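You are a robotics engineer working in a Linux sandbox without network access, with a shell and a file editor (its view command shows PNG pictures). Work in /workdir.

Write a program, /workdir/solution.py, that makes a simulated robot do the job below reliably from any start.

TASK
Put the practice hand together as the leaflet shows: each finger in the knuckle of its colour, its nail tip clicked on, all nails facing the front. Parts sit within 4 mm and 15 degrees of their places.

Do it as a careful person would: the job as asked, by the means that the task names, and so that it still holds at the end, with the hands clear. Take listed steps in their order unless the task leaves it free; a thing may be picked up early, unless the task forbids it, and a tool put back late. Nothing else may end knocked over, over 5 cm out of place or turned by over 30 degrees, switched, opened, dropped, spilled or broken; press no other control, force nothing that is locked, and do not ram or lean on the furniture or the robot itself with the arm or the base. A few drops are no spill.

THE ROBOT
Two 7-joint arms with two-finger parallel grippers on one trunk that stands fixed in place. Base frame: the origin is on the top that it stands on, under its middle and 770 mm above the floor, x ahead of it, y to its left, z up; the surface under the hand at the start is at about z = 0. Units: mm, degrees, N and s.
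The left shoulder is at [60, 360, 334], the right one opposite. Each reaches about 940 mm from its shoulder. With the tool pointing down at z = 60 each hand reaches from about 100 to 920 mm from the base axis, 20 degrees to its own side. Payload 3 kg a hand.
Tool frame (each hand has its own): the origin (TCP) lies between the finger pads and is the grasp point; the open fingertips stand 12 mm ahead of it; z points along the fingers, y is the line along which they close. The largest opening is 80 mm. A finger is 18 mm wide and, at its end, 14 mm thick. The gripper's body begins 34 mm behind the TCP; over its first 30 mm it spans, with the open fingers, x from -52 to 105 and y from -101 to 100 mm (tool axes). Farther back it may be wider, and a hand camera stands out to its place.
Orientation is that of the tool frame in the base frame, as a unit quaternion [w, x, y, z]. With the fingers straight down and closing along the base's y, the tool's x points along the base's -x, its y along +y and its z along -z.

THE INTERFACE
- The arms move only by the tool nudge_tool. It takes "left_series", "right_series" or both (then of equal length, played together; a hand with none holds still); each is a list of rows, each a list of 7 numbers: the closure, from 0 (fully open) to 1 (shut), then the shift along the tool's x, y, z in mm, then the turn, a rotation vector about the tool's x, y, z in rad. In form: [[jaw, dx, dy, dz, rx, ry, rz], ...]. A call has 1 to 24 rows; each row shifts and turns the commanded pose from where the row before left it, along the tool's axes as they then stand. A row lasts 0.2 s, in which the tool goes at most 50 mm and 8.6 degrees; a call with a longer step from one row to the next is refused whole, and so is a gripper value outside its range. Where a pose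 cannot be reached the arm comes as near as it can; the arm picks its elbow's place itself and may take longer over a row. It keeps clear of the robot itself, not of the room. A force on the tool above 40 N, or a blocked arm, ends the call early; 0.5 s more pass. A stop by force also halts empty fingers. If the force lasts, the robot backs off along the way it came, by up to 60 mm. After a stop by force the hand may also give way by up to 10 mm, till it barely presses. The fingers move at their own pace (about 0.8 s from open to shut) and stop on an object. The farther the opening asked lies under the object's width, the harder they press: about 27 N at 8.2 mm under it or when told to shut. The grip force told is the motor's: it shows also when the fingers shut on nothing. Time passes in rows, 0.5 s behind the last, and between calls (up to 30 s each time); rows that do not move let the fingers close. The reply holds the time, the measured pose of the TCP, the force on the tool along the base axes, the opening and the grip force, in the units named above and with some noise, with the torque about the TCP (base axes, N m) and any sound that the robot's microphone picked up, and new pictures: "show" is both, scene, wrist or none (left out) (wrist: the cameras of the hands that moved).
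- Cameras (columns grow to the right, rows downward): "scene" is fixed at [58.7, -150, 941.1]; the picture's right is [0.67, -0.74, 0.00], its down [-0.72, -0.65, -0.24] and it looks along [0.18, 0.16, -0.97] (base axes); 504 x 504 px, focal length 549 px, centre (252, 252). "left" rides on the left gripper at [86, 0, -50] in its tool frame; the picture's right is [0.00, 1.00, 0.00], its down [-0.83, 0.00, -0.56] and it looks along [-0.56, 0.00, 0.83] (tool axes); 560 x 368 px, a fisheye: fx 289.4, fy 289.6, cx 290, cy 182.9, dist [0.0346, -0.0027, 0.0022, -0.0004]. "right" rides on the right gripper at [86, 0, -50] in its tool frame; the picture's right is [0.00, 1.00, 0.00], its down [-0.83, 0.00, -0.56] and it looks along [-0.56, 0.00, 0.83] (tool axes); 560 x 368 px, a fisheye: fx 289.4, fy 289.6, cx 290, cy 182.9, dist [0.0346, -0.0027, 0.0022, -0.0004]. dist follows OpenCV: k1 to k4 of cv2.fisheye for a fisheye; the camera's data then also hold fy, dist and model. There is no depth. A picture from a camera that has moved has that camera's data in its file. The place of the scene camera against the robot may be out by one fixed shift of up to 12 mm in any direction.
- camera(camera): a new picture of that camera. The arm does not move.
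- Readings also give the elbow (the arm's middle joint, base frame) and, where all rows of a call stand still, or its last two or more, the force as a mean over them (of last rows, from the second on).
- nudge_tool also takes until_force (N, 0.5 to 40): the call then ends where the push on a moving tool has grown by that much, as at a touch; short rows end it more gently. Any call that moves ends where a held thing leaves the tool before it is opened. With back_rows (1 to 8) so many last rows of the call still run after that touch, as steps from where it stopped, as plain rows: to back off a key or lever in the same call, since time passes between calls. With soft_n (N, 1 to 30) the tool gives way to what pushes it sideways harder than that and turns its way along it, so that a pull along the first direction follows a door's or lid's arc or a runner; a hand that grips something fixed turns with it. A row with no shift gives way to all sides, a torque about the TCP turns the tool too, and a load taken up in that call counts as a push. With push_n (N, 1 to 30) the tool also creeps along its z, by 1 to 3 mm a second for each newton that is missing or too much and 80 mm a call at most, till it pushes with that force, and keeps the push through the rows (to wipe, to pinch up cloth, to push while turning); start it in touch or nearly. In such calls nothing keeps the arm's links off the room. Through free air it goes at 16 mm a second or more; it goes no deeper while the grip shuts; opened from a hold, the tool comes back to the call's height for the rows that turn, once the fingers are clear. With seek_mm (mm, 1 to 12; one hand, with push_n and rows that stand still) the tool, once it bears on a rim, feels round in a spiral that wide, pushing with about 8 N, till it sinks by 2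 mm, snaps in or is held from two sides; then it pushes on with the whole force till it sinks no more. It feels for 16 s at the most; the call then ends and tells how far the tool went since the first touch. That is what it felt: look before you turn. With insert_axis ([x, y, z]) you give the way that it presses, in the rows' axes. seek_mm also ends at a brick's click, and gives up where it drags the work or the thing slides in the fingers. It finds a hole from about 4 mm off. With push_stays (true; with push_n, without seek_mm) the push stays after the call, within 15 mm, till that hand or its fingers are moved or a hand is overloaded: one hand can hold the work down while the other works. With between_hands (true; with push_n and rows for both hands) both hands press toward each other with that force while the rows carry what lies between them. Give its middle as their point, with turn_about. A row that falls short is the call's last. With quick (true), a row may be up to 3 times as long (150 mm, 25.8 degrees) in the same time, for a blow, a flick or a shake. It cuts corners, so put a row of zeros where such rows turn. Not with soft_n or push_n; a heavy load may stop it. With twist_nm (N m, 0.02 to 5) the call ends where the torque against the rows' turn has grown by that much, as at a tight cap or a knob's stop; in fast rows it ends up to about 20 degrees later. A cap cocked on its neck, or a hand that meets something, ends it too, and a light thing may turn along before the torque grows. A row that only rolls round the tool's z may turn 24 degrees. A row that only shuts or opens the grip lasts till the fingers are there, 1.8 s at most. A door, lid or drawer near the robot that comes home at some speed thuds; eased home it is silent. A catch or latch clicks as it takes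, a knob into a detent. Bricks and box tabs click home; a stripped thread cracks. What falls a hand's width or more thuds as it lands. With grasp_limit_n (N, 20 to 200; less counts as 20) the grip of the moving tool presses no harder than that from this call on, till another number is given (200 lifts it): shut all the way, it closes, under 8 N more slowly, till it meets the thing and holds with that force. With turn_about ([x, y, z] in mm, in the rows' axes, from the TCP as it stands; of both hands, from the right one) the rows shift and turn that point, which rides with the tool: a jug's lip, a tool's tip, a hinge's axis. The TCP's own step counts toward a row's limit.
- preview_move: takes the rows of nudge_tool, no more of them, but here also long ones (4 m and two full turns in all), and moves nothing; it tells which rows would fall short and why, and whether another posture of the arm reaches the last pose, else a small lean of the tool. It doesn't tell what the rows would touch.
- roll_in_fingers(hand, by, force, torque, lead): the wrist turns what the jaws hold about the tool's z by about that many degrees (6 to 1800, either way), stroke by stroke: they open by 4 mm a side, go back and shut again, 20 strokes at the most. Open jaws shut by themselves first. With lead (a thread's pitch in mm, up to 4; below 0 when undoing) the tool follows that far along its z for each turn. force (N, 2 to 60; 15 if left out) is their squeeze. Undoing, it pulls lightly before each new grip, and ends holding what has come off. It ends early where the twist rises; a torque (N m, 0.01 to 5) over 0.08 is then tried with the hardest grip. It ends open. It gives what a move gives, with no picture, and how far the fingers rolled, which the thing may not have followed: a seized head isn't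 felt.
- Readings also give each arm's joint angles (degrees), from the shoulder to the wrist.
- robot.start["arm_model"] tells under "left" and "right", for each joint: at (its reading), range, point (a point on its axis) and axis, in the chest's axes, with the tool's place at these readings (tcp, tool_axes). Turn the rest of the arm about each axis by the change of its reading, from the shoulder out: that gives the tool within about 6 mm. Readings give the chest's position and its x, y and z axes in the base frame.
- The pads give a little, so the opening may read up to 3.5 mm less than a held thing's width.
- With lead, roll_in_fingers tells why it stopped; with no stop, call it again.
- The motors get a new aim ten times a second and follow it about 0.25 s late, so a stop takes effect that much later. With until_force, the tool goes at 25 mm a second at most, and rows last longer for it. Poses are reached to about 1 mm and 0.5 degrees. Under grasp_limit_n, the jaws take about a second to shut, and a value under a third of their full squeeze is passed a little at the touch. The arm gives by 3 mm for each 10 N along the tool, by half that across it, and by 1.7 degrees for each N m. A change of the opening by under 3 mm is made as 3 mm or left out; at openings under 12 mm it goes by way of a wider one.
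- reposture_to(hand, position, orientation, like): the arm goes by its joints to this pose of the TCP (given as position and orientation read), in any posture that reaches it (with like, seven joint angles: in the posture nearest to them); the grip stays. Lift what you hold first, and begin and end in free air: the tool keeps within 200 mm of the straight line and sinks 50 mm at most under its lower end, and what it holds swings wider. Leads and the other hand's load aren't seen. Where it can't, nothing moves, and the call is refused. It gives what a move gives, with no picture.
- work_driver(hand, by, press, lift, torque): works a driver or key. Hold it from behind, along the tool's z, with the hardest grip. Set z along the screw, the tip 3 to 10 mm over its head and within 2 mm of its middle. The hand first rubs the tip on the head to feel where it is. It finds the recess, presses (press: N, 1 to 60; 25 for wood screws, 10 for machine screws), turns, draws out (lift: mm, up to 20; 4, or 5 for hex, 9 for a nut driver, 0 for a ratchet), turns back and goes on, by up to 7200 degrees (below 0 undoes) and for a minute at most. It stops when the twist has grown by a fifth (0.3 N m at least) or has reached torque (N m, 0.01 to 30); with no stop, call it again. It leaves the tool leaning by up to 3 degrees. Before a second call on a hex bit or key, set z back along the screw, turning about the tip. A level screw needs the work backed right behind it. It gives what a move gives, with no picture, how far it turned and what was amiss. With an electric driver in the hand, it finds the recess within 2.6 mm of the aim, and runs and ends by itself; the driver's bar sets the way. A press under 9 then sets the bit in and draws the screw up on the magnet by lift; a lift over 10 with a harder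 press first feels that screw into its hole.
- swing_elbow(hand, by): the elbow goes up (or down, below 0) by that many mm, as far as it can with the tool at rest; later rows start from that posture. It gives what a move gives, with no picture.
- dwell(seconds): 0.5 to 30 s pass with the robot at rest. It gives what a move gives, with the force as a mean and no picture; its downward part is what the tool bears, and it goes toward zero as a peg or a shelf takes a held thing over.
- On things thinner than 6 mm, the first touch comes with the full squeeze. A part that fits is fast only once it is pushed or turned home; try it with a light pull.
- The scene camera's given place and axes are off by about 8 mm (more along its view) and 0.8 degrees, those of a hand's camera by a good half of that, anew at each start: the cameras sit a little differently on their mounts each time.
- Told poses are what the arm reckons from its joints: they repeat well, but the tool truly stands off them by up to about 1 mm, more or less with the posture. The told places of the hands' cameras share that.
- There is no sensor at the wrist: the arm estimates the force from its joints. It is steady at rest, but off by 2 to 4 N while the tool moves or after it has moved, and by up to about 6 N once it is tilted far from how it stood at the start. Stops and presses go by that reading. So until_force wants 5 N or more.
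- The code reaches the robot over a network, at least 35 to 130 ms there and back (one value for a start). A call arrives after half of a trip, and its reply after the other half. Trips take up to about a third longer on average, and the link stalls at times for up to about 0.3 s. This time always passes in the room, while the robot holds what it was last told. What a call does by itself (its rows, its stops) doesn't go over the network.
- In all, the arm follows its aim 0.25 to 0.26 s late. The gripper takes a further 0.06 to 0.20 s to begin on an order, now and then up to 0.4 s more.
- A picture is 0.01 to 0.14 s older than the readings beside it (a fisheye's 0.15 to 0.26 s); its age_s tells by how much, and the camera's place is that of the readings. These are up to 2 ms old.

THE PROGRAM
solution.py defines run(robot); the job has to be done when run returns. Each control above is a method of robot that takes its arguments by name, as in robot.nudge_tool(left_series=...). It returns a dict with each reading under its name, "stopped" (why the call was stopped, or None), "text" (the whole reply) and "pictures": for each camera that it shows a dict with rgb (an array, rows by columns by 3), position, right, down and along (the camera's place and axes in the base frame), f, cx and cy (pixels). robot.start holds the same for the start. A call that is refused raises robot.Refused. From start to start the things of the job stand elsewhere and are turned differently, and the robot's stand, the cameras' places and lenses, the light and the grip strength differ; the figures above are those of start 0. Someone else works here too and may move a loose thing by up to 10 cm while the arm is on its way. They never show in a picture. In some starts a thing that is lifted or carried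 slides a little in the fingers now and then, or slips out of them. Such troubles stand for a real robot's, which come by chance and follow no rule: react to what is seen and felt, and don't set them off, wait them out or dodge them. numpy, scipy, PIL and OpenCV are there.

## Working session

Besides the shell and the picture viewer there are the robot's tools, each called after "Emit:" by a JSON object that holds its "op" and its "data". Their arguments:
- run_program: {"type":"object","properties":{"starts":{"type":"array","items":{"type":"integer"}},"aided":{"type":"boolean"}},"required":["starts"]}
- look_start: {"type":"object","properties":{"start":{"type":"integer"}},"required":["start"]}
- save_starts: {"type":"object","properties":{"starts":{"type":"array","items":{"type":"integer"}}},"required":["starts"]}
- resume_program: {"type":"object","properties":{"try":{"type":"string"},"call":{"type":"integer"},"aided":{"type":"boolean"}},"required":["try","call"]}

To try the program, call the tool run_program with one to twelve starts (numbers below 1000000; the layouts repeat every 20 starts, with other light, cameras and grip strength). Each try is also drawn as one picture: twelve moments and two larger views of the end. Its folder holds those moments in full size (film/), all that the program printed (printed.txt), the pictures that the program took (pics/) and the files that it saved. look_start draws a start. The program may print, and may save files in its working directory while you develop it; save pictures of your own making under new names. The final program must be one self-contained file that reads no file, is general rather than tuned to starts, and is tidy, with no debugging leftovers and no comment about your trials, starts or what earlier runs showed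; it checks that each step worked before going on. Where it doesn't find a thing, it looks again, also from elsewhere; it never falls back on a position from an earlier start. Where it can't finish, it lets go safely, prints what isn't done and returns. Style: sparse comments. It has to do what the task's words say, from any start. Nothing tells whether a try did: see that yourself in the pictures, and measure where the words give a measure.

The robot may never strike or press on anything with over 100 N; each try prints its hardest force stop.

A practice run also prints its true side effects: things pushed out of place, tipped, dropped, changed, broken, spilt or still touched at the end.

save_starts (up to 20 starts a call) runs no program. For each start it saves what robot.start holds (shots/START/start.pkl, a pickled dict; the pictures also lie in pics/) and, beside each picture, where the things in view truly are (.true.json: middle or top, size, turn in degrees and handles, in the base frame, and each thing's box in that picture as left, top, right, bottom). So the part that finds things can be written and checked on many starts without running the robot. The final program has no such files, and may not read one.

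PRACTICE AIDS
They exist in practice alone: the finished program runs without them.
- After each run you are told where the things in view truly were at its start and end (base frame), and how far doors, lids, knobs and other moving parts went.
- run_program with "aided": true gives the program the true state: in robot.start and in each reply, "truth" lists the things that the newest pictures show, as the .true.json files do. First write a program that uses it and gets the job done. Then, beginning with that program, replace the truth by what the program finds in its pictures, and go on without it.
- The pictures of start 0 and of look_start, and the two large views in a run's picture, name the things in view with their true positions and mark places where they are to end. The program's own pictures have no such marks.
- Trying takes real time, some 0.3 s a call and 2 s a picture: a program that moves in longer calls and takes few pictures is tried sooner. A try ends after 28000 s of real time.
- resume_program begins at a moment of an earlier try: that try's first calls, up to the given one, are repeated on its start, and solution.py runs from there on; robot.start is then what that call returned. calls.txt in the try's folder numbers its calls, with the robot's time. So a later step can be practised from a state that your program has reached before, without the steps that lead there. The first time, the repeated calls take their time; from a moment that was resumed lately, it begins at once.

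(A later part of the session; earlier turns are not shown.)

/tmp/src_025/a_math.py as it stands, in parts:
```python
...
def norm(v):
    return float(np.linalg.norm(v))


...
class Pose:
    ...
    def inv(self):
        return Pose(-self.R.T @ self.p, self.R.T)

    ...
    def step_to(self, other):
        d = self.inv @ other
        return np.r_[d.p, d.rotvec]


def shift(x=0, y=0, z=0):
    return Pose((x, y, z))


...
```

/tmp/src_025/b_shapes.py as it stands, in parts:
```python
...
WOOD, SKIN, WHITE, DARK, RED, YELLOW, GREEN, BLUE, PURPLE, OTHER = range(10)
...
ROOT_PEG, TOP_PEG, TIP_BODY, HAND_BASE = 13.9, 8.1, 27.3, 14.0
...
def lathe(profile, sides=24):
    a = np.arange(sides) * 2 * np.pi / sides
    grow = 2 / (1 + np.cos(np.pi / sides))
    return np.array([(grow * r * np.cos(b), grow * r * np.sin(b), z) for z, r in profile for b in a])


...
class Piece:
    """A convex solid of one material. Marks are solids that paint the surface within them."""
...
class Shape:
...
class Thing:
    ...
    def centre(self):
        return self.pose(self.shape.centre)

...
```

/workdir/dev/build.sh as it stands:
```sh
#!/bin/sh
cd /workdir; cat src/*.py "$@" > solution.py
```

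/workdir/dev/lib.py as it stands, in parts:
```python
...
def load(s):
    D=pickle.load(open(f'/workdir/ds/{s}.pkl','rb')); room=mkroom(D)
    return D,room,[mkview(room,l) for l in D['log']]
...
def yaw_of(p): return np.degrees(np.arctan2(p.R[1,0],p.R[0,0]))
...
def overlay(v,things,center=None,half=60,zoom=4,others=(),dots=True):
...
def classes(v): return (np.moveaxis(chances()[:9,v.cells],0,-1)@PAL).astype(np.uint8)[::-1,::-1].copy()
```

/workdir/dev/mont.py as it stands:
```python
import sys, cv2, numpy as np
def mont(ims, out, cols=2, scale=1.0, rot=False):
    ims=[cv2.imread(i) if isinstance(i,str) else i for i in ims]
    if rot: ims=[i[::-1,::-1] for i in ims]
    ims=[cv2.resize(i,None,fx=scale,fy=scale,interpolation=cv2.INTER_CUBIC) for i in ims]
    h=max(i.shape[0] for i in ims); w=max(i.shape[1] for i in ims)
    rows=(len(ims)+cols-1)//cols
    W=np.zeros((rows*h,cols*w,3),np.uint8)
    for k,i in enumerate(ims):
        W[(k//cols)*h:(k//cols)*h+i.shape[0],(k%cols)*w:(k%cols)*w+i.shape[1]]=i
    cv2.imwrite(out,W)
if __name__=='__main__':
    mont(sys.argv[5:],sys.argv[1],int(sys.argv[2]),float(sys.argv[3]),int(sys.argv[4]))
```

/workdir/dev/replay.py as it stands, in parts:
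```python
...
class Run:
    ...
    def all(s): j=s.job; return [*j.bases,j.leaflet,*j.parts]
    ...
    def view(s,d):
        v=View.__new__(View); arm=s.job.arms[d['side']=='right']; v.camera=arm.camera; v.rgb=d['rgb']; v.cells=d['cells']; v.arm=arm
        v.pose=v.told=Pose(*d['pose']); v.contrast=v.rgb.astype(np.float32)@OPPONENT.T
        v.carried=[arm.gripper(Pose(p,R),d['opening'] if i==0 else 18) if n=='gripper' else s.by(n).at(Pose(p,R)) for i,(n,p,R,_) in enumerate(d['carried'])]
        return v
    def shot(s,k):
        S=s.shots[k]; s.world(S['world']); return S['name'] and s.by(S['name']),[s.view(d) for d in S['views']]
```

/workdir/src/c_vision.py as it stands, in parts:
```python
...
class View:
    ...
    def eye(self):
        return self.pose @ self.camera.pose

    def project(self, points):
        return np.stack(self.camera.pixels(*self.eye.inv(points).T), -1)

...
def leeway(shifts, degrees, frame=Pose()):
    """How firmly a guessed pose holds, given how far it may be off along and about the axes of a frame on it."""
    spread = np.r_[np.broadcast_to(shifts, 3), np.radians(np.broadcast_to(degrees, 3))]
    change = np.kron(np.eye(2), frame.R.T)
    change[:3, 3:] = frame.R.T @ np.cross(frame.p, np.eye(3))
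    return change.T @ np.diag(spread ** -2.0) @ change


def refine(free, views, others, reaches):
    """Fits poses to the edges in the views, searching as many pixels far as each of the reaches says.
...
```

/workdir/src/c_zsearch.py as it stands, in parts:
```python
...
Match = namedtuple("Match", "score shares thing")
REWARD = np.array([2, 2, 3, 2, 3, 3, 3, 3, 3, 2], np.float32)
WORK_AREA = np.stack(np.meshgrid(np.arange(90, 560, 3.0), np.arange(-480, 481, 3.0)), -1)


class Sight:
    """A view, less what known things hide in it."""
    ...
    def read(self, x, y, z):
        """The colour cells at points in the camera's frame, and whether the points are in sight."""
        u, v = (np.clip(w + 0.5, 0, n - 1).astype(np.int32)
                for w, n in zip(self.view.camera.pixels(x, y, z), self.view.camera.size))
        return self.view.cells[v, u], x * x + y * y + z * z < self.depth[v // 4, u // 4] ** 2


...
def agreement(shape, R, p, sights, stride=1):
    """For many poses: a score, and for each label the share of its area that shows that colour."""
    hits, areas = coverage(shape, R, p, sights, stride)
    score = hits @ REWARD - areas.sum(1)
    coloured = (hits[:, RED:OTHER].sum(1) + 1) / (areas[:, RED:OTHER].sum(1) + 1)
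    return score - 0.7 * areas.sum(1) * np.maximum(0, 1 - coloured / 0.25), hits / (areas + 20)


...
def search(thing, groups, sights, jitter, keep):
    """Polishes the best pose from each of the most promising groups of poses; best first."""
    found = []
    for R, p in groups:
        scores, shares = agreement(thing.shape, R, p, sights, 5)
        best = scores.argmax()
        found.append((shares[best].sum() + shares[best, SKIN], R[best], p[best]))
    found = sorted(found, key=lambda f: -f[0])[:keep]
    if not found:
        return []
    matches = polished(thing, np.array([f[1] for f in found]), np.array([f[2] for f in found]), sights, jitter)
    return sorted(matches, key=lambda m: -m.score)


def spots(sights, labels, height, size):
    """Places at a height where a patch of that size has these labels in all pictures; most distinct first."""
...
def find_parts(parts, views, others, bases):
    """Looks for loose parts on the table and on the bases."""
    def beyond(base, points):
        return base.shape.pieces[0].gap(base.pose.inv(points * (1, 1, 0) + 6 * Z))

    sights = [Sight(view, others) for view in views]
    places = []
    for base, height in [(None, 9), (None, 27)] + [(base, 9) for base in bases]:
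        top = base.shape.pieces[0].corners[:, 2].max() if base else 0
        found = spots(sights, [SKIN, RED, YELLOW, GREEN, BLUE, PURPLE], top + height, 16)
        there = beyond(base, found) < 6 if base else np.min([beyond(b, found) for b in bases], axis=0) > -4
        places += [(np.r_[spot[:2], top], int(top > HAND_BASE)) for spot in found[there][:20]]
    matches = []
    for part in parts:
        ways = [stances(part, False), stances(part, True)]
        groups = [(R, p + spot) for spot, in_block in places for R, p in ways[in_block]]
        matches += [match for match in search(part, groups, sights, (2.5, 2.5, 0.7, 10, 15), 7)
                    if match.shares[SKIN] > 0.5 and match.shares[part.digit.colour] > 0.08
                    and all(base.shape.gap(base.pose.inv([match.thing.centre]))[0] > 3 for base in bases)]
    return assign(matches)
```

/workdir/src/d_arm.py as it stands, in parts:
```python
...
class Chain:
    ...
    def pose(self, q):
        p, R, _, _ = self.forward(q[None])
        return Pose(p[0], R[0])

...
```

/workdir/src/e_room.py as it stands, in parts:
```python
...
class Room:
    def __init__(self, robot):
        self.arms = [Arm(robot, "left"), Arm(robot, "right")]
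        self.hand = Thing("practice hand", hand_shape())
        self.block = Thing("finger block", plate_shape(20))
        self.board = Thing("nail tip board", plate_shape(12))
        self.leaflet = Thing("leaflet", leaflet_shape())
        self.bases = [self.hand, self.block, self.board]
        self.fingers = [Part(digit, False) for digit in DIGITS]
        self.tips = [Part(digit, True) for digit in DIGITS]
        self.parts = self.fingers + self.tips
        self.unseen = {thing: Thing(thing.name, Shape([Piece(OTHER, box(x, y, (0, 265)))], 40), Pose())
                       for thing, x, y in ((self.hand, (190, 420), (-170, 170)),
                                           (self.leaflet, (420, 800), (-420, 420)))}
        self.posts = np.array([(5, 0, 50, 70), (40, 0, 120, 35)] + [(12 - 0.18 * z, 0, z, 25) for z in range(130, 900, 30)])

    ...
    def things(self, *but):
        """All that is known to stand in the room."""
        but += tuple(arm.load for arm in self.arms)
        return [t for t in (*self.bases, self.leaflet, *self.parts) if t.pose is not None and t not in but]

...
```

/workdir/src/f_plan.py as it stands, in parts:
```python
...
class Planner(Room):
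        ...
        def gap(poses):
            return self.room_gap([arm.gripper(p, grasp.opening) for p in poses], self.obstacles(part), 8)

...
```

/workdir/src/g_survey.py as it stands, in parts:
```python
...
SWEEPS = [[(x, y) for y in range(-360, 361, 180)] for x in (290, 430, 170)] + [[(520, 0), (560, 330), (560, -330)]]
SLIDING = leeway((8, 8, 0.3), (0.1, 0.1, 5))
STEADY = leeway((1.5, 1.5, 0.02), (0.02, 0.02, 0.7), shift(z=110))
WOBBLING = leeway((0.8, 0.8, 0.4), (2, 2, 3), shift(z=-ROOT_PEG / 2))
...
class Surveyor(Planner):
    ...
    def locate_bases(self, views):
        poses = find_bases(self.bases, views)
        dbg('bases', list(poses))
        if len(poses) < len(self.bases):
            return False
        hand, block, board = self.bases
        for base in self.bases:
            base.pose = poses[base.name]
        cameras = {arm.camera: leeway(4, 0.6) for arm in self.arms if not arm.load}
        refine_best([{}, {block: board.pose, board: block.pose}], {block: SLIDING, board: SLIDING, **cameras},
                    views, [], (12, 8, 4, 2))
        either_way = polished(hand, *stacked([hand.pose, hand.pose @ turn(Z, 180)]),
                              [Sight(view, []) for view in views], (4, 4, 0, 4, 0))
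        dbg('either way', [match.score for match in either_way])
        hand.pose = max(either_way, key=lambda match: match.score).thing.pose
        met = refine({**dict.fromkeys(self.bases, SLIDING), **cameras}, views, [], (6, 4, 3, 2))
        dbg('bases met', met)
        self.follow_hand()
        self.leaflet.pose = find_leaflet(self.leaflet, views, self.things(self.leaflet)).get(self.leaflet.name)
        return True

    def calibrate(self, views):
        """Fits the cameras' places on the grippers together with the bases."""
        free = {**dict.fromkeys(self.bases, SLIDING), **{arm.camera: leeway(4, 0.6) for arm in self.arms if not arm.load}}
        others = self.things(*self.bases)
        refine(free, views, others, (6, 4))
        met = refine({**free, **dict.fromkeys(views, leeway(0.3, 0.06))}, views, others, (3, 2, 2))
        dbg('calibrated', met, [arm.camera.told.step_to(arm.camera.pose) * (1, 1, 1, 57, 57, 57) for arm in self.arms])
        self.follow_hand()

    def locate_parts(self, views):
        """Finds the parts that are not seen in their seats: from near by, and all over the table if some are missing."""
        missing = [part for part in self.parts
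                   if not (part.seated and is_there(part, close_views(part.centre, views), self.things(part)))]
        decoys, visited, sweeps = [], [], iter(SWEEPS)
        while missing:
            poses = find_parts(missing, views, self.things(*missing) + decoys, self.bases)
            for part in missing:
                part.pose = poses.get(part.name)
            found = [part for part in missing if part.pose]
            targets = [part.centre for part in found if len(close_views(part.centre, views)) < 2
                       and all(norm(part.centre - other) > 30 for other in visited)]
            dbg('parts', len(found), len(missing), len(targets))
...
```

View /workdir/v/a.png

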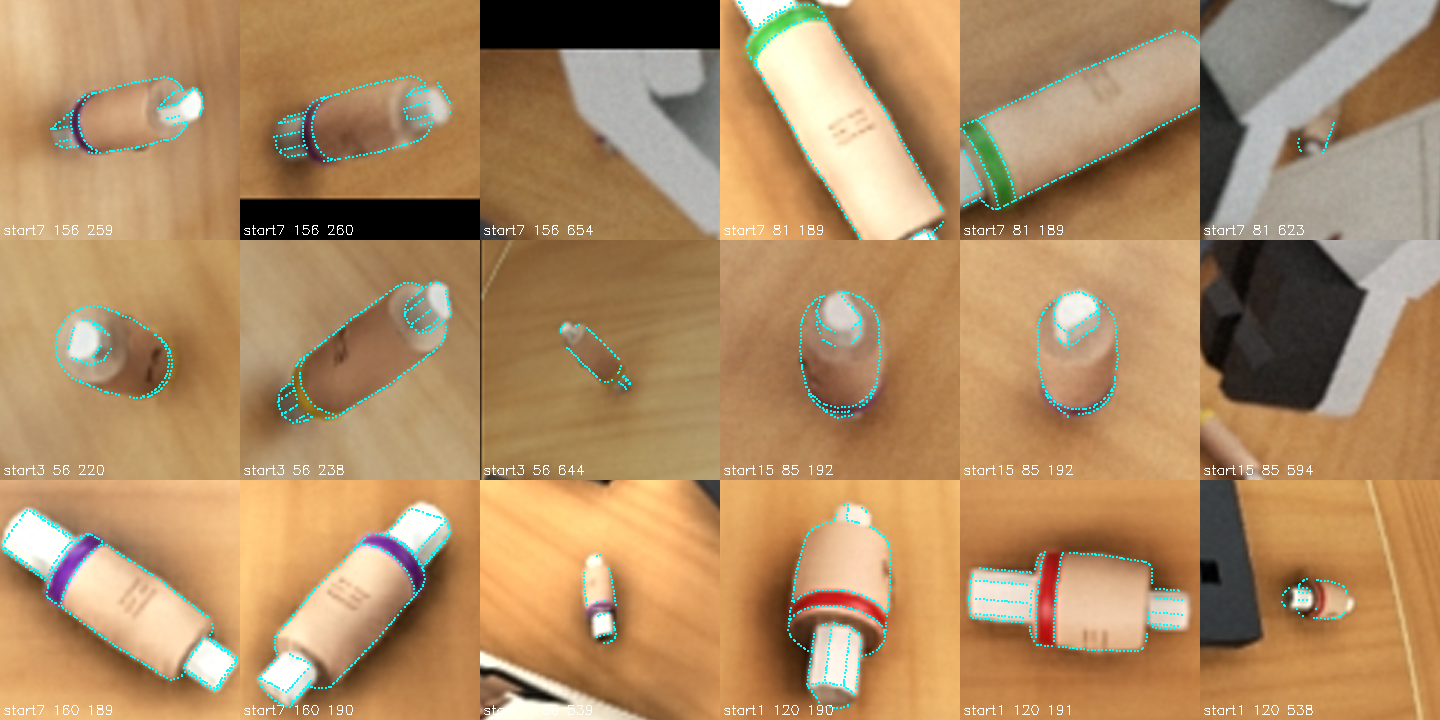

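```bash
cd /workdir/dev && cat > t61.py <<'E'
from replay import *
cases=[('025_start7',156,'little finger',(440,181,30)),('025_start7',81,'middle finger',(440,139,10)),('025_start3',56,'index finger',(472,211,34)),('025_start7',160,'little finger',(359,-85,9)),('025_start1',120,'thumb finger',(346,369,10))]
_s=search
def search(thing,groups,sights,jitter,keep):
    ms=_s(thing,groups,sights,jitter,keep)
    if thing.name==NAME:
        f=[]
        for R,p in groups:
            scores,shares=agreement(thing.shape,R,p,sights,5); b=scores.argmax(); f.append((shares[b].sum()+shares[b,SKIN],scores[b],p[b]+R[b]@thing.shape.centre,R[b][2,2]))
        f.sort(key=lambda x:-x[0])
        print('   groups',len(f),[(i,'%.2f'%x[0],int(x[1]),x[2].round().astype(int).tolist(),round(x[3])) for i,x in enumerate(f) if i<4 or norm(x[2][:2]-C[:2])<20])
        for m in ms: print('     ',int(m.score),m.thing.centre.round(),m.shares[[SKIN,WHITE,thing.digit.colour]])
    return ms
import lib; lib.search=search
for n,k,NAME,c in cases:
    r=Run(n); j=r.job; _,views=r.shot(k); C=np.array(c,float)
    held=[a.load for a in j.arms]; loose=[q for q in j.parts if not q.seated and q not in held]
    print(n,k,NAME)
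    poses=find_parts(loose,views,j.things(*loose),j.bases); print('  ->',NAME in poses and poses[NAME].p)
E
python3 t61.py
```

```text
025_start7 156 little finger
   groups 94 [(0, '2.36', -177, [93, -300, 9], 0), (1, '2.35', 656, [92, 408, 28], 1), (2, '2.35', 407, [82, -423, 8], 0), (3, '2.34', 393, [82, -426, 8], 0), (33, '1.85', 696, [443, 180, 28], 1), (41, '1.69', -632, [440, 180, 28], 1), (84, '1.02', -3247, [445, 184, 9], 0), (91, '0.76', -5259, [440, 173, 9], 0)]
      216 [  80. -429.    9.] [0.71 0.93 0.  ]
      188 [  82. -427.    9.] [0.7  0.93 0.  ]
      136 [  95. -306.    8.] [0.72 0.93 0.  ]
      93 [ 93. 404.  28.] [0.7  0.95 0.  ]
      40 [ 85. 408.  11.] [0.7  0.94 0.  ]
      -46 [  86. -307.   29.] [0.7  0.95 0.  ]
      -92 [108. 396.   9.] [0.7  0.94 0.  ]
  -> False
025_start7 81 middle finger
   groups 94 [(0, '2.32', -20, [79, -429, 10], 0), (1, '2.29', -386, [88, -417, 40], 1), (2, '2.25', -547, [88, 420, 40], 1), (3, '2.24', -840, [110, 393, 40], 1), (9, '2.08', 4550, [442, 143, 10], 0), (23, '1.72', 741, [437, 143, 10], 0), (37, '1.36', -11746, [437, 142, 10], 0), (73, '0.89', -12318, [432, 129, 40], 1), (77, '0.85', -7267, [438, 156, 40], 1), (85, '0.73', -13687, [442, 132, 40], 1)]
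      672 [ 447. -139.   39.] [0.7  0.85 0.  ]
      -100 [ 71. 438.  11.] [0.63 0.75 0.08]
      -115 [  64. -428.   12.] [0.7  0.94 0.  ]
      -335 [ 86. 411.  40.] [0.7  0.94 0.  ]
      -370 [  79. -420.   39.] [0.7  0.94 0.  ]
      -565 [100. 396.  40.] [0.7  0.95 0.  ]
      -970 [ 445. -143.   35.] [0.7  0.87 0.  ]
  -> [ 59.83 460.98  10.68]
025_start3 56 index finger
   groups 100 [(0, '2.31', 250, [99, 404, 9], 0), (1, '2.31', 232, [95, 410, 9], 0), (2, '2.31', 120, [113, -381, 9], 0), (3, '2.29', -29, [86, 414, 34], 1), (21, '1.93', 1572, [474, 213, 34], 1), (30, '1.82', 1637, [473, 213, 34], 1), (75, '1.01', -4073, [480, 219, 9], 0), (92, '0.71', -10487, [480, 218, 9], 0)]
      102 [ 98. 404.   9.] [0.73 0.87 0.  ]
      98 [ 111. -383.   12.] [0.72 0.91 0.  ]
      47 [ 96. 410.   9.] [0.74 0.84 0.  ]
      17 [101. 404.   8.] [0.74 0.83 0.  ]
      -64 [ 76. 415.  35.] [0.73 0.85 0.  ]
      -82 [  85. -421.   10.] [0.72 0.89 0.  ]
      -209 [  78. -416.   36.] [0.71 0.87 0.  ]
  -> False
025_start7 160 little finger
   groups 94 [(0, '2.41', 4047, [358, -85, 9], 0), (1, '2.35', 503, [88, 411, 28], 1), (2, '2.35', 180, [89, 417, 8], 0), (3, '2.34', -86, [112, 390, 8], 0), (74, '1.17', -3156, [367, -82, 9], 0), (85, '0.99', -5106, [360, -81, 28], 1), (91, '0.89', -5714, [364, -81, 28], 1)]
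      4734 [359. -87.   8.] [0.69 0.63 0.6 ]
      86 [ 112. -377.   10.] [0.69 0.96 0.  ]
      72 [ 90. 404.  26.] [0.7  0.95 0.  ]
      56 [ 80. 411.   9.] [0.7  0.94 0.  ]
      -15 [108. 376.  28.] [0.7  0.95 0.  ]
      -105 [104. 384.   9.] [0.7  0.95 0.  ]
      -130 [ 101. -393.   28.] [0.69 0.93 0.  ]
  -> [367.61 -75.72   7.7 ]
025_start1 120 thumb finger
   groups 98 [(0, '2.34', -660, [120, 330, 24], 1), (1, '2.34', -276, [88, 414, 24], 1), (2, '2.33', -527, [88, -417, 24], 1), (3, '2.33', -527, [88, -417, 24], 1), (17, '2.01', 1641, [347, 366, 10], 0), (34, '1.73', -2419, [344, 355, 10], 0), (44, '1.52', -845, [348, 369, 24], 1), (60, '1.30', -2779, [343, 360, 24], 1)]
      185 [ 96. 409.  10.] [0.72 0.93 0.  ]
      174 [  88. -415.   11.] [0.72 0.94 0.  ]
      145 [  83. -416.   10.] [0.72 0.94 0.  ]
      -144 [ 92. 401.  22.] [0.71 0.94 0.  ]
      -340 [108. 333.  25.] [0.71 0.93 0.  ]
      -344 [  75. -422.   25.] [0.71 0.92 0.  ]
      -395 [  81. -416.   25.] [0.71 0.92 0.  ]
  -> False
```

```bash
cd /workdir && python3 - <<'E'
import re
p='src/c_zsearch.py'; s=open(p).read()
s=s.replace("""REWARD = np.array([2, 2, 3, 2, 3, 3, 3, 3, 3, 2], np.float32)
""","""REWARD = np.array([2, 2, 3, 2, 3, 3, 3, 3, 3, 2], np.float32)
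TELLING = np.array([1, 2, 0.2, 1, 2, 2, 2, 2, 2, 1])
""")
s=s.replace("found.append((shares[best].sum() + shares[best, SKIN], R[best], p[best]))","found.append((shares[best] @ TELLING, R[best], p[best]))")
open(p,'w').write(s)
p='src/e_room.py'; s=open(p).read()
s=s.replace("""        self.posts =""","""        self.columns = [Thing("arm", Shape([Piece(OTHER, lathe([(0, 85), (40, 75), (330, 68)]))], 40),
                              shift(*arm.chain.shoulder[:2])) for arm in self.arms]
        self.posts =""")
open(p,'w').write(s)
p='src/g_survey.py'; s=open(p).read()
s=s.replace("decoys, visited, sweeps = [], [], iter(SWEEPS)","decoys, visited, sweeps = list(self.columns), [], iter(SWEEPS)")
open(p,'w').write(s)
p='dev/t51.py'; s=open(p).read()
s=s.replace("j.things(*loose),j.bases)","j.things(*loose)+j.columns,j.bases)")
open(p,'w').write(s)
E
cd dev; (timeout 560 python3 t51.py 0 > /tmp/t51_0.txt 2>&1 & timeout 560 python3 t51.py 1 > /tmp/t51_1.txt 2>&1; wait; cat /tmp/t51_0.txt /tmp/t51_1.txt | sort)
```

```text
025_start1 0  |14 6s |22 9s
025_start1 120  |14 5s index f:[447 242  34]/None little f:[313 278  27]/[307 273  29] thumb f:[353 375  10]/[346 369  10] |38 13s index f:[444 239  35]/None little f:None/[307 273  29] thumb f:None/[346 369  10]
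025_start1 70  |14 5s index f:[442 240  35]/None little tip:[ 292 -275   31]/[ 294 -277   24] |38 12s index f:[442 240  36]/None little tip:[ 292 -275   31]/[ 294 -277   24]
025_start1 96  |14 5s index f:[443 241  36]/None |37 12s index f:[442 242  35]/None
025_start15 0  |14 6s ring tip:[ 288 -120   10]/None little tip:[ 337 -301   21]/[ 288 -121   10] |40 16s ring tip:[ 288 -120    9]/None little tip:[ 338 -301   21]/[ 288 -121   10]
025_start15 133  |14 4s |20 6s
025_start15 186  |14 2s little f:None/[116 355  26] thumb tip:[ 240 -197   22]/[ 241 -196   14] |33 4s little f:None/[116 355  26] thumb tip:[ 240 -197   22]/[ 241 -196   14]
025_start15 190  |14 2s little f:None/[255 -66 133] little tip:None/[250 -80 273] |33 6s little f:None/[255 -66 133] little tip:None/[250 -80 273]
025_start15 59  |14 5s index f:None/None ring tip:[ 289 -121    9]/None little tip:[ 338 -301   21]/[ 288 -121    9] |38 13s index f:[401  29   9]/None ring tip:[ 288 -120   10]/None little tip:[ 338 -301   21]/[ 288 -121    9]
025_start15 85  |14 4s index f:[402  29  10]/None |39 12s index f:None/None
025_start3 0  |14 6s |14 6s
025_start3 119  |14 4s |14 4s
025_start3 142  |14 4s |34 9s
025_start3 49  |14 6s index f:[472 212  36]/[267  55 150] |34 11s index f:[472 212  36]/[267  55 150]
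025_start3 52  |14 5s index f:[472 212  35]/[267  55 146] |34 11s index f:[472 212  35]/[267  55 146]
025_start3 56  |14 5s |27 9s
025_start3 93  |14 4s little f:[469 213  29]/None |35 11s little f:[469 212  31]/None
025_start7 0  |14 6s |16 7s
025_start7 105  |14 5s |23 8s
025_start7 156  |14 4s |19 6s
025_start7 160  |14 4s |16 5s
025_start7 190  |14 4s little f:None/[222 -55 134] |36 11s little f:[441 179  30]/[222 -55 134]
025_start7 193  |14 5s |21 6s
025_start7 218  |14 4s |14 5s
025_start7 23  |14 6s middle f:[442 182  40]/None |40 16s middle f:[442 181  40]/None
025_start7 81  |14 4s |27 8s
```

```bash
cd /workdir/dev && sed -i "s/^cases=.*/cases=[('025_start1',120,'thumb finger',(346,369,10)),('025_start1',120,'little finger',(307,273,29)),('025_start15',85,'index finger',(402,29,9)),('025_start7',190,'little finger',(441,179,29))]/; s/j.things(\*loose),j.bases/j.things(*loose)+j.columns,j.bases/; s/shares\[b\].sum()+shares\[b,SKIN\]/shares[b]@TELLING/" t61.py && python3 t61.py
```

```text
025_start1 120 thumb finger
   groups 98 [(0, '2.62', -2419, [344, 355, 10], 0), (1, '2.28', 1572, [221, -192, 22], 0), (2, '2.21', 1641, [347, 366, 10], 0), (3, '1.74', -1254, [528, -57, 24], 1), (8, '1.66', -845, [348, 369, 24], 1), (25, '1.41', -2779, [343, 360, 24], 1)]
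      5907 [347. 369.  10.] [0.59 0.61 0.94]
      313 [ 537. -114.   22.] [0.83 0.23 0.  ]
      193 [539. -57.  23.] [0.85 0.23 0.  ]
      38 [ 539. -103.   23.] [0.83 0.23 0.  ]
      -730 [ 222. -193.   20.] [0.62 0.01 0.32]
      -2874 [344. 356.  11.] [0.37 0.01 0.87]
      -6148 [307. 272.  29.] [0.76 0.53 0.  ]
  -> [345.78 359.77   9.63]
025_start1 120 little finger
   groups 98 [(0, '2.45', 12174, [305, 273, 28], 0), (1, '1.76', -2007, [528, -57, 28], 1), (2, '1.72', -1156, [522, -279, 28], 1), (3, '1.69', -3288, [522, -96, 28], 1), (8, '1.65', -5141, [302, 267, 35], 1), (12, '1.61', -4385, [309, 279, 28], 0), (50, '1.13', -9891, [310, 279, 35], 1)]
      17827 [307. 273.  29.] [0.77 0.82 0.73]
      -305 [ 530. -285.   29.] [0.86 0.2  0.  ]
      -424 [541. 100.  30.] [0.82 0.3  0.  ]
      -438 [ 536. -115.   30.] [0.84 0.2  0.  ]
      -570 [535. -57.  27.] [0.85 0.25 0.  ]
      -794 [534. -57.  28.] [0.85 0.25 0.  ]
      -1018 [534. -92.  28.] [0.83 0.23 0.  ]
  -> [315.17 284.5   29.28]
025_start15 85 index finger
   groups 96 [(0, '1.60', -1407, [272, 6, 48], 1), (1, '1.59', -1722, [534, -54, 34], 1), (2, '1.59', -1188, [532, -93, 34], 1), (3, '1.58', -1931, [538, -39, 34], 1), (17, '1.33', -8658, [411, 26, 9], 0), (49, '1.06', -8792, [385, 33, 9], 0), (85, '0.60', -16557, [418, 21, 34], 1)]
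      3115 [553. -50.  34.] [0.73 0.79 0.  ]
      1495 [549. -61.  34.] [0.73 0.78 0.  ]
      -9 [544. -80.  33.] [0.74 0.75 0.  ]
      -11 [265.  -6.  49.] [0.7 0.  0. ]
      -402 [ 502. -255.   33.] [0.72 0.82 0.  ]
      -667 [536. -80.  12.] [0.73 0.55 0.  ]
      -997 [541. -91.  33.] [0.73 0.46 0.  ]
  -> False
025_start7 190 little finger
   groups 94 [(0, '1.93', 784, [443, 177, 28], 1), (1, '1.64', -1993, [412, 9, 28], 1), (2, '1.64', -1708, [414, -15, 28], 1), (3, '1.63', -1503, [418, -27, 28], 1), (31, '1.33', -5137, [440, 174, 28], 1), (57, '1.02', -7445, [443, 184, 9], 0), (71, '0.85', -8582, [439, 167, 9], 0)]
      1712 [441. 179.  30.] [0.61 0.41 0.4 ]
      29 [232. -31.  42.] [0.58 0.   0.  ]
      -10 [234.   2.  42.] [0.66 0.   0.  ]
      -295 [419.   1.  30.] [0.78 0.6  0.  ]
      -431 [424. -31.  30.] [0.76 0.7  0.  ]
      -593 [422. -18.  29.] [0.77 0.6  0.  ]
      -638 [412.   1.  10.] [0.8  0.36 0.  ]
  -> [441.01 178.98  15.45]
```

```bash
cd /workdir/dev && cat > t62.py <<'E'
from replay import *
import json
for n,k in [('025_start15',85),('025_start1',120),('025_start7',190),('025_start7',23)]:
    r=Run(n); j=r.job; _,views=r.shot(k)
    T=json.load(open('/workdir/shots/%s/pics/000_scene.true.json'%n.split('start')[1]))
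    T=T if isinstance(T,list) else T.get('things',T)
    print(n,k,j.leaflet.pose and (j.leaflet.pose.p.round(),yaw_of(j.leaflet.pose).round()),[t for t in T if 'leaflet' in str(t)])
    j.locate_bases([v for v in views if v.eye.p[2]>325][:6])
    print('   ',j.leaflet.pose and (j.leaflet.pose.p.round(),yaw_of(j.leaflet.pose).round()), [(b.pose.p.round(),yaw_of(b.pose).round()) for b in j.bases])
    if k==85:
        c=np.array([540,-50,20.]); near=sorted([v for v in views if (np.abs(v.project(c)-(280,184))<(260,170)).all()],key=lambda v:norm(v.eye.p-c))
        ims=[overlay(v,[j.leaflet],None,zoom=1.3) for v in near[:2]]+[cv2.resize(classes(v),None,fx=1.3,fy=1.3) for v in near[:2]]
        ims=[cv2.resize(i,(728,478)) for i in ims]
        cv2.imwrite('/workdir/v/a.png',np.vstack([np.hstack(ims[:2]),np.hstack(ims[2:])]))
E
python3 t62.py
```

```text
025_start15 85 (array([530., -56.,   0.]), np.float64(-103.0)) [{'name': 'practice hand leaflet', 'centre': [620.0, -84.0, 133.0], 'size': [420.0, 193.0, 265.0], 'yaw': -103.0, 'tilt': 0, 'foot_top_z': [0.0, 265.0], 'box': [37, 82, 265, 349]}]
    (array([528., -63.,   0.]), np.float64(-103.0)) [(array([265., -23.,   0.]), np.float64(-102.0)), (array([284., 238.,   0.]), np.float64(84.0)), (array([ 284., -243.,   -0.]), np.float64(-83.0))]
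025_start1 120 (array([517., -86.,   0.]), np.float64(-91.0)) [{'name': 'practice hand leaflet', 'centre': [614.0, -90.0, 133.0], 'size': [420.0, 193.0, 265.0], 'yaw': -93.0, 'tilt': 0, 'foot_top_z': [0.0, 265.0], 'box': [187, 0, 442, 137]}]
    (array([516., -85.,   0.]), np.float64(-91.0)) [(array([245.,  -6.,   0.]), np.float64(-105.0)), (array([302., 231.,   0.]), np.float64(88.0)), (array([ 260., -222.,   -0.]), np.float64(93.0))]
025_start7 190 (array([ 433., -177.,    0.]), np.float64(-80.0)) [{'name': 'practice hand leaflet', 'centre': [527.0, -162.0, 133.0], 'size': [420.0, 193.0, 265.0], 'yaw': -79.0, 'tilt': 0, 'foot_top_z': [0.0, 265.0], 'box': [205, 15, 424, 172]}]
    (array([ 432., -173.,    0.]), np.float64(-79.0)) [(array([231., -15.,   0.]), np.float64(-105.0)), (array([279., 236.,   0.]), np.float64(83.0)), (array([ 238., -242.,   -0.]), np.float64(-85.0))]
025_start7 23 (array([ 433., -184.,    0.]), np.float64(-79.0)) [{'name': 'practice hand leaflet', 'centre': [527.0, -162.0, 133.0], 'size': [420.0, 193.0, 265.0], 'yaw': -79.0, 'tilt': 0, 'foot_top_z': [0.0, 265.0], 'box': [205, 15, 424, 172]}]
    (array([ 433., -182.,    0.]), np.float64(-79.0)) [(array([230., -21.,   0.]), np.float64(-105.0)), (array([279., 236.,   0.]), np.float64(83.0)), (array([ 239., -242.,   -0.]), np.float64(-85.0))]
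```

View /workdir/v/a.png

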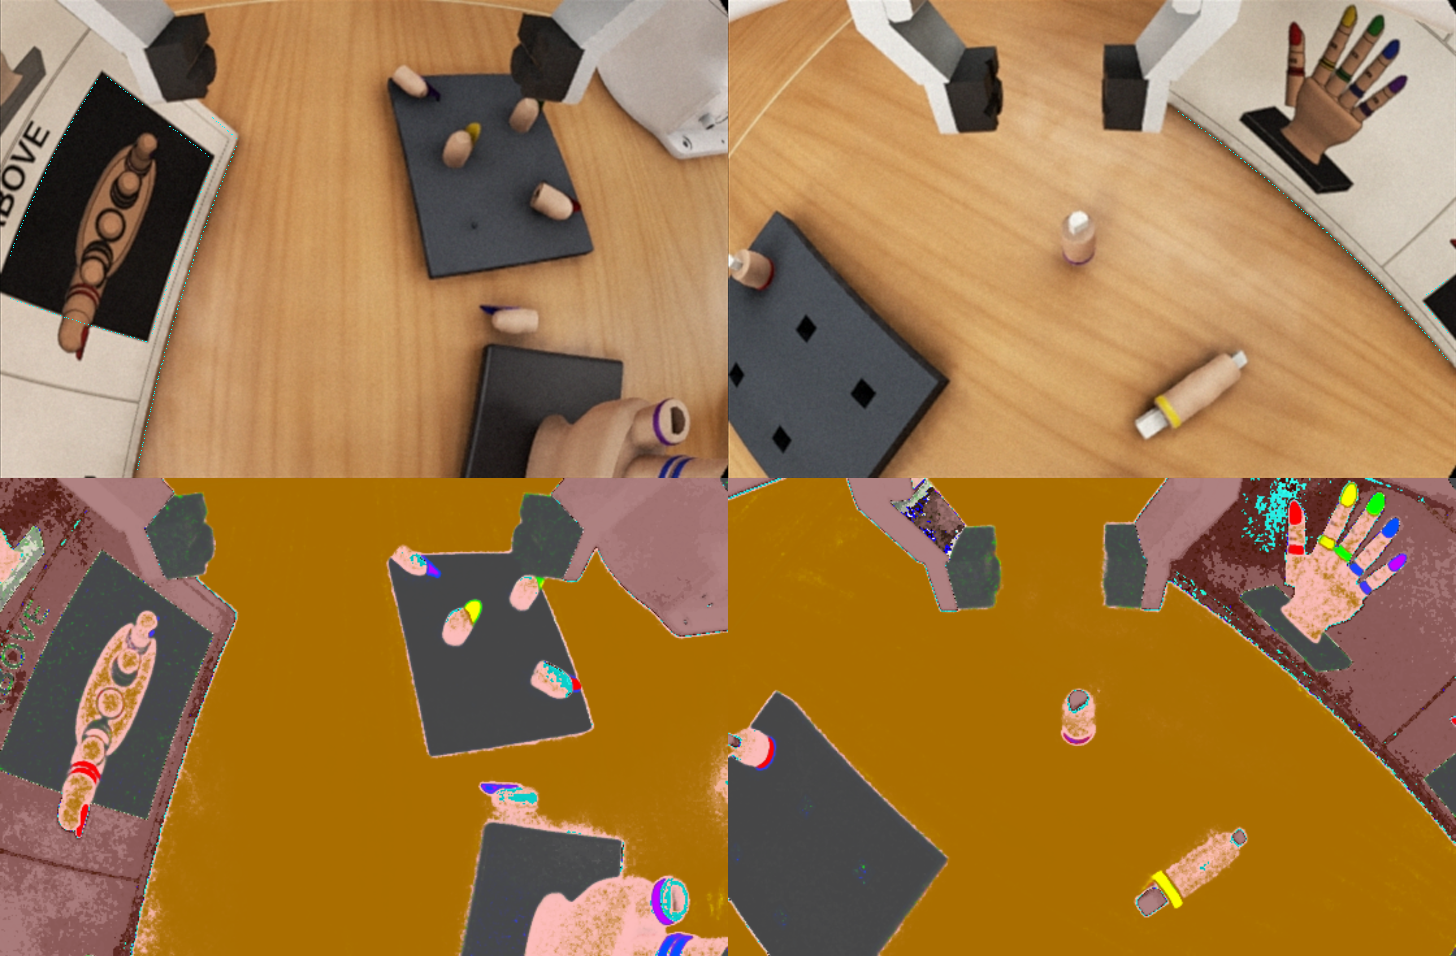

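```bash
cd /workdir && python3 - <<'E'
p='src/c_zsearch.py'; s=open(p).read()
old=s[s.index('    def beyond(base, points):'):s.index('    matches = []\n    for part in parts:')]
new='''    def gap(thing, points, height):
        return thing.shape.gap(thing.pose.inv(points * (1, 1, 0) + height * Z))

    sights = [Sight(view, others) for view in views]
    places = []
    for base, height in [(None, 9), (None, 27)] + [(base, 9) for base in bases]:
        top = base.shape.pieces[0].corners[:, 2].max() if base else 0
        found = spots(sights, [SKIN, RED, YELLOW, GREEN, BLUE, PURPLE], top + height, 16)
        found = found[np.min([gap(thing, found, top + 6) for thing in others], axis=0) > 1]
        found = found[gap(base, found, 6) < 6] if base else found
        places += [(np.r_[spot[:2], top], int(top > HAND_BASE)) for spot in found[:20]]
'''
s=s.replace(old,new)
s=s.replace("(2.5, 2.5, 0.7, 10, 15), 7)","(2.5, 2.5, 0.7, 10, 15), 9)")
open(p,'w').write(s)
E
cd dev; (timeout 560 python3 t51.py 0 > /tmp/t51_0.txt 2>&1 & timeout 560 python3 t51.py 1 > /tmp/t51_1.txt 2>&1; wait; cat /tmp/t51_0.txt /tmp/t51_1.txt | sort | grep -v 's |[0-9]* [0-9]*s$')
```

```text
025_start1 120  |14 4s index f:[447 243  35]/None little f:[312 278  27]/[307 273  29] thumb f:[352 376  11]/[346 369  10] |38 11s index f:[444 239  35]/None thumb f:None/[346 369  10]
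025_start1 70  |14 5s index f:[442 240  37]/None little tip:[ 291 -275   31]/[ 294 -277   24] |38 11s index f:[442 241  36]/None little tip:[ 292 -275   33]/[ 294 -277   24]
025_start1 96  |14 4s index f:[443 241  37]/None |37 10s index f:[441 241  36]/None
025_start15 0  |14 6s ring tip:[ 289 -120   10]/None little tip:[ 337 -300   22]/[ 288 -121   10] |40 15s ring tip:[ 288 -121   10]/None little tip:[ 336 -300   21]/[ 288 -121   10]
025_start15 186  |14 2s little f:None/[116 355  26] thumb tip:[ 240 -197   22]/[ 241 -196   14] |33 4s little f:None/[116 355  26] thumb tip:[ 240 -197   22]/[ 241 -196   14]
025_start15 190  |14 2s little f:None/[255 -66 133] little tip:None/[250 -80 273] |33 5s little f:None/[255 -66 133] little tip:None/[250 -80 273]
025_start15 59  |14 5s index f:[402  29  10]/None ring tip:[ 288 -120   10]/None little tip:[ 336 -300   21]/[ 288 -121    9] |38 12s index f:[401  29  10]/None ring tip:[ 288 -120    8]/None little tip:[ 338 -301   21]/[ 288 -121    9]
025_start15 85  |14 5s index f:[402  29   9]/None |39 12s index f:[401  29  11]/None
025_start3 49  |14 5s index f:[473 212  36]/[267  55 150] |34 9s index f:[472 211  37]/[267  55 150]
025_start3 52  |14 4s index f:[471 213  37]/[267  55 146] |34 10s index f:[472 211  35]/[267  55 146]
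025_start3 93  |14 4s little f:[469 212  30]/None |35 9s little f:[470 212  29]/None
025_start7 190  |14 4s little f:[440 179  31]/[222 -55 134] |36 10s little f:[442 179  30]/[222 -55 134]
025_start7 23  |14 6s middle f:[441 182  40]/None |40 15s middle f:[440 182  41]/None
```

```bash
cd /workdir/dev && cat > t63.py <<'E'
from replay import *
r=Run('025_start1'); j=r.job
for k in (96,120):
    _,views=r.shot(k)
    cams=lambda: [a.camera.told.step_to(a.camera.pose)*(1,1,1,57,57,57) for a in j.arms]
    print(k,[a.load and a.load.name for a in j.arms],cams(),[(b.pose.p.round(1),yaw_of(b.pose).round(1)) for b in j.bases])
    print([(v.arm.side[0],int(v.eye.p[2])) for v in views[:16]])
    j.locate_bases([v for v in views if v.eye.p[2]>325][:6])
    print(cams(),[(b.pose.p.round(1),yaw_of(b.pose).round(1)) for b in j.bases])
    j.calibrate(views[:14])
    print(cams(),[(b.pose.p.round(1),yaw_of(b.pose).round(1)) for b in j.bases])
E
DBG="bases met,calibrated" python3 t63.py
```

```text
96 [None, 'little finger'] [array([ 2.56, -2.35, -2.24, -0.05,  0.03, -0.07]), array([ 5.15,  3.27, -0.43, -0.24,  0.45, -0.  ])] [(array([245.2,  -7. ,   0.4]), np.float64(-105.0)), (array([301.5, 230.7,   0.1]), np.float64(-91.8)), (array([ 259.2, -222. ,   -0.5]), np.float64(-87.3))]
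[('l', 387), ('l', 387), ('l', 387), ('l', 387), ('l', 386), ('r', 386), ('l', 213), ('l', 213), ('l', 308), ('l', 308), ('r', 234), ('r', 233), ('r', 166), ('r', 165), ('l', 214), ('l', 245)]
    bases met 0.772616385977438
[array([ 2.54, -2.3 , -2.62, -0.04,  0.03, -0.07]), array([ 5.15,  3.27, -0.43, -0.24,  0.45, -0.  ])] [(array([245. ,  -7. ,   0.1]), np.float64(-105.0)), (array([301.5, 230.7,   0.2]), np.float64(88.1)), (array([ 259.2, -222. ,   -0.4]), np.float64(-87.3))]
    calibrated 0.8626754005676348 [array([ 2.65, -2.49, -2.08, -0.06,  0.01, -0.07]), array([ 5.15,  3.27, -0.43, -0.24,  0.45, -0.  ])]
[array([ 2.65, -2.49, -2.08, -0.06,  0.01, -0.07]), array([ 5.15,  3.27, -0.43, -0.24,  0.45, -0.  ])] [(array([245.1,  -7.1,   0.1]), np.float64(-105.0)), (array([301.4, 230.6,  -0.1]), np.float64(88.1)), (array([ 259.2, -222.1,   -0.8]), np.float64(-87.3))]
120 [None, None] [array([ 2.28, -2.14, -2.01, -0.01,  0.05, -0.04]), array([ 5.56,  3.77, -0.07, -0.06,  0.31,  0.07])] [(array([245.3,  -6.5,   0.1]), np.float64(-105.1)), (array([301.7, 230.7,  -0.2]), np.float64(88.1)), (array([ 250.2, -217.3,    0. ]), np.float64(-96.3))]
[('l', 386), ('l', 387), ('l', 386), ('l', 386), ('l', 387), ('l', 212), ('l', 213), ('l', 308), ('l', 307), ('r', 235), ('r', 234), ('r', 309), ('r', 309), ('r', 189), ('r', 166), ('l', 245)]
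    bases met 0.7987200855042615
[array([ 2.68, -1.91, -2.46, -0.  ,  0.  , -0.06]), array([ 0.,  0.,  0., -0.,  0.,  0.])] [(array([245.2,  -6.5,   0. ]), np.float64(-105.0)), (array([301.7, 230.5,   0.3]), np.float64(88.1)), (array([ 259.6, -221.7,   -0.4]), np.float64(92.7))]
    calibrated 0.8754540781012923 [array([ 2.5 , -2.23, -2.29, -0.05,  0.02, -0.06]), array([ 5.61,  3.78, -0.65, -0.08,  0.28,  0.  ])]
[array([ 2.5 , -2.23, -2.29, -0.05,  0.02, -0.06]), array([ 5.61,  3.78, -0.65, -0.08,  0.28,  0.  ])] [(array([245.4,  -6.6,   0.4]), np.float64(-105.0)), (array([301.6, 230.8,   0.2]), np.float64(88.1)), (array([ 259.3, -222.1,   -0.6]), np.float64(92.7))]
```

```bash
cd /workdir && python3 - <<'E'
p='src/g_survey.py'; s=open(p).read()
s=s.replace("cameras = {arm.camera: leeway(4, 0.6) for arm in self.arms if not arm.load}","cameras = {view.camera: MOUNTED for view in views}")
s=s.replace("free = {**dict.fromkeys(self.bases, SLIDING), **{arm.camera: leeway(4, 0.6) for arm in self.arms if not arm.load}}","free = {**dict.fromkeys(self.bases, SLIDING), **{view.camera: MOUNTED for view in views}}")
s=s.replace("SLIDING = leeway((8, 8, 0.3), (0.1, 0.1, 5))\n","MOUNTED = leeway(4, 0.6)\nSLIDING = leeway((8, 8, 0.3), (0.1, 0.1, 5))\n")
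s=s.replace("refine(free, views, others, (6, 4))","refine(free, views, others, (10, 6, 4))")
old=s[s.index("        either_way = polished"):s.index("        met = refine({**dict.fromkeys(self.bases, SLIDING), **cameras}")]
print(old)
open(p,'w').write(s)
E
cd dev; cat > t64.py <<'E'
from replay import *
i=0
for n in ('025_start1','025_start3','025_start7','025_start15'):
    r=Run(n); j=r.job
    for k,S in enumerate(r.shots):
        if S['tag']!='survey': continue
        i+=1
        if i%2!=int(sys.argv[1]): continue
        _,views=r.shot(k)
        if any(a.load for a in j.arms): continue
        for a in j.arms: a.camera.pose=a.camera.told
        cams=lambda: [(a.camera.told.step_to(a.camera.pose)*(1,1,1,57,57,57)).round(1) for a in j.arms]
        far=[v for v in views if v.eye.p[2]>325][:6]
        j.locate_bases(far); j.calibrate(views[:14])
        print(n,k,''.join(v.arm.side[0] for v in far),*cams(),j.hand.pose.p.round(1),flush=True)
E
(timeout 560 python3 t64.py 0 > /tmp/a0.txt 2>&1 & timeout 560 python3 t64.py 1 > /tmp/a1.txt 2>&1; wait; cat /tmp/a0.txt /tmp/a1.txt | sort)
```

```text
        either_way = polished(hand, *stacked([hand.pose, hand.pose @ turn(Z, 180)]),
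                              [Sight(view, []) for view in views], (4, 4, 0, 4, 0))
        dbg('either way', [match.score for match in either_way])
        hand.pose = max(either_way, key=lambda match: match.score).thing.pose

025_start1 0 lllrrr [ 2.5 -2.3 -2.4 -0.   0.  -0.1] [ 5.3  4.2 -1.  -0.   0.4 -0. ] [244.8  -8.1   0.2]
025_start1 120 lllll [ 2.5 -2.2 -2.3 -0.1  0.  -0.1] [ 5.6  3.8 -0.6 -0.1  0.3 -0. ] [245.4  -6.6   0.4]
025_start1 70 llrrrr [ 2.7 -2.2 -2.2 -0.   0.  -0.1] [ 5.5  3.8 -1.  -0.1  0.3  0. ] [244.6  -8.    0.3]
025_start15 0 lllrrr [ 1.2 -3.8 11.4 -0.3  0.6  0.4] [-7.   2.1  2.6 -0.1  0.1 -0.2] [265.5 -23.5   0.5]
025_start15 133 lllrrr [ 1.4 -3.2 11.3 -0.2  0.5  0.4] [-6.9  2.4  2.4 -0.1  0.  -0.2] [264.  -23.8   0.4]
025_start15 190 llllrr [ 1.3 -3.7 11.5 -0.2  0.6  0.4] [-6.6  1.7  2.8 -0.2 -0.  -0.2] [263.1 -24.6   1.1]
025_start15 59 lllrrr [ 1.6 -3.7 11.4 -0.2  0.6  0.4] [-6.6  2.3  2.4 -0.2  0.  -0.2] [265.4 -23.2   0.5]
025_start15 85 llrrrr [ 1.5 -3.7 11.4 -0.3  0.6  0.4] [-7.   2.   2.5 -0.2  0.1 -0.2] [265.3 -22.5   0.5]
025_start3 0 lllrrr [-2.9 -3.1 -3.4  0.2 -0.6  0.4] [-2.3 -0.7 -4.3 -0.1  0.3  0.4] [243.1  22.9   0.4]
025_start3 49 llrrrr [-2.5 -3.4 -3.5  0.2 -0.6  0.4] [-1.2 -0.1 -4.4  0.   0.1  0.3] [243.1  23.1   0.5]
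025_start3 52 llrrrr [-2.9 -2.9 -3.4  0.3 -0.6  0.4] [-1.3 -0.5 -4.4 -0.   0.1  0.3] [242.8  22.9   0.6]
025_start3 56 lllrrr [-2.7 -3.6 -3.3  0.2 -0.6  0.4] [-2.5 -0.4 -4.4 -0.1  0.3  0.4] [243.   23.    0.5]
025_start3 93 lllrrr [-2.8 -3.3 -3.5  0.2 -0.6  0.4] [-1.1 -0.7 -4.4 -0.1  0.   0.3] [243.8  24.3   0.4]
025_start7 0 lllrrr [-4.9 -2.  -5.8 -0.1 -0.1 -0.4] [ 0.3 -2.2 -1.   0.1 -0.1 -0.1] [230.3 -21.1   0.8]
025_start7 105 lllrrr [-4.8 -2.2 -6.1 -0.1 -0.1 -0.4] [ 1.  -2.3 -1.5  0.  -0.2 -0.1] [231.4 -17.8   0.4]
025_start7 156 lllrrr [-4.6 -2.9 -6.1 -0.2 -0.2 -0.4] [ 0.6 -2.2 -1.2  0.1 -0.2 -0. ] [231.3 -17.2   0.6]
025_start7 160 llrrrr [-3.9 -2.4 -6.2 -0.1 -0.3 -0.4] [ 0.4 -2.3 -1.3  0.  -0.2 -0. ] [230.9 -16.9   0.6]
025_start7 190 llrrrr [-4.3 -2.3 -5.7 -0.1 -0.2 -0.4] [ 0.7 -2.5 -1.3  0.  -0.2 -0.1] [231.6 -15.6   0.6]
025_start7 193 lllrrr [-4.3 -2.6 -6.  -0.2 -0.2 -0.4] [ 0.7 -2.3 -1.3  0.1 -0.2 -0. ] [231.6 -15.8   0.3]
025_start7 218 lllrrr [-4.6 -2.  -5.8 -0.1 -0.1 -0.4] [ 0.8 -2.6 -1.   0.  -0.2 -0.1] [231.5 -15.3   0.5]
025_start7 23 llllrr [-4.7 -2.3 -5.9 -0.1 -0.1 -0.4] [ 0.3 -2.4 -1.2  0.  -0.1 -0. ] [230.3 -21.    0.6]
```

```bash
cd /workdir
sh dev/build.sh dev/dbg.py && python3 -c "import ast;ast.parse(open('solution.py').read())"
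```

```text
(no output)
```

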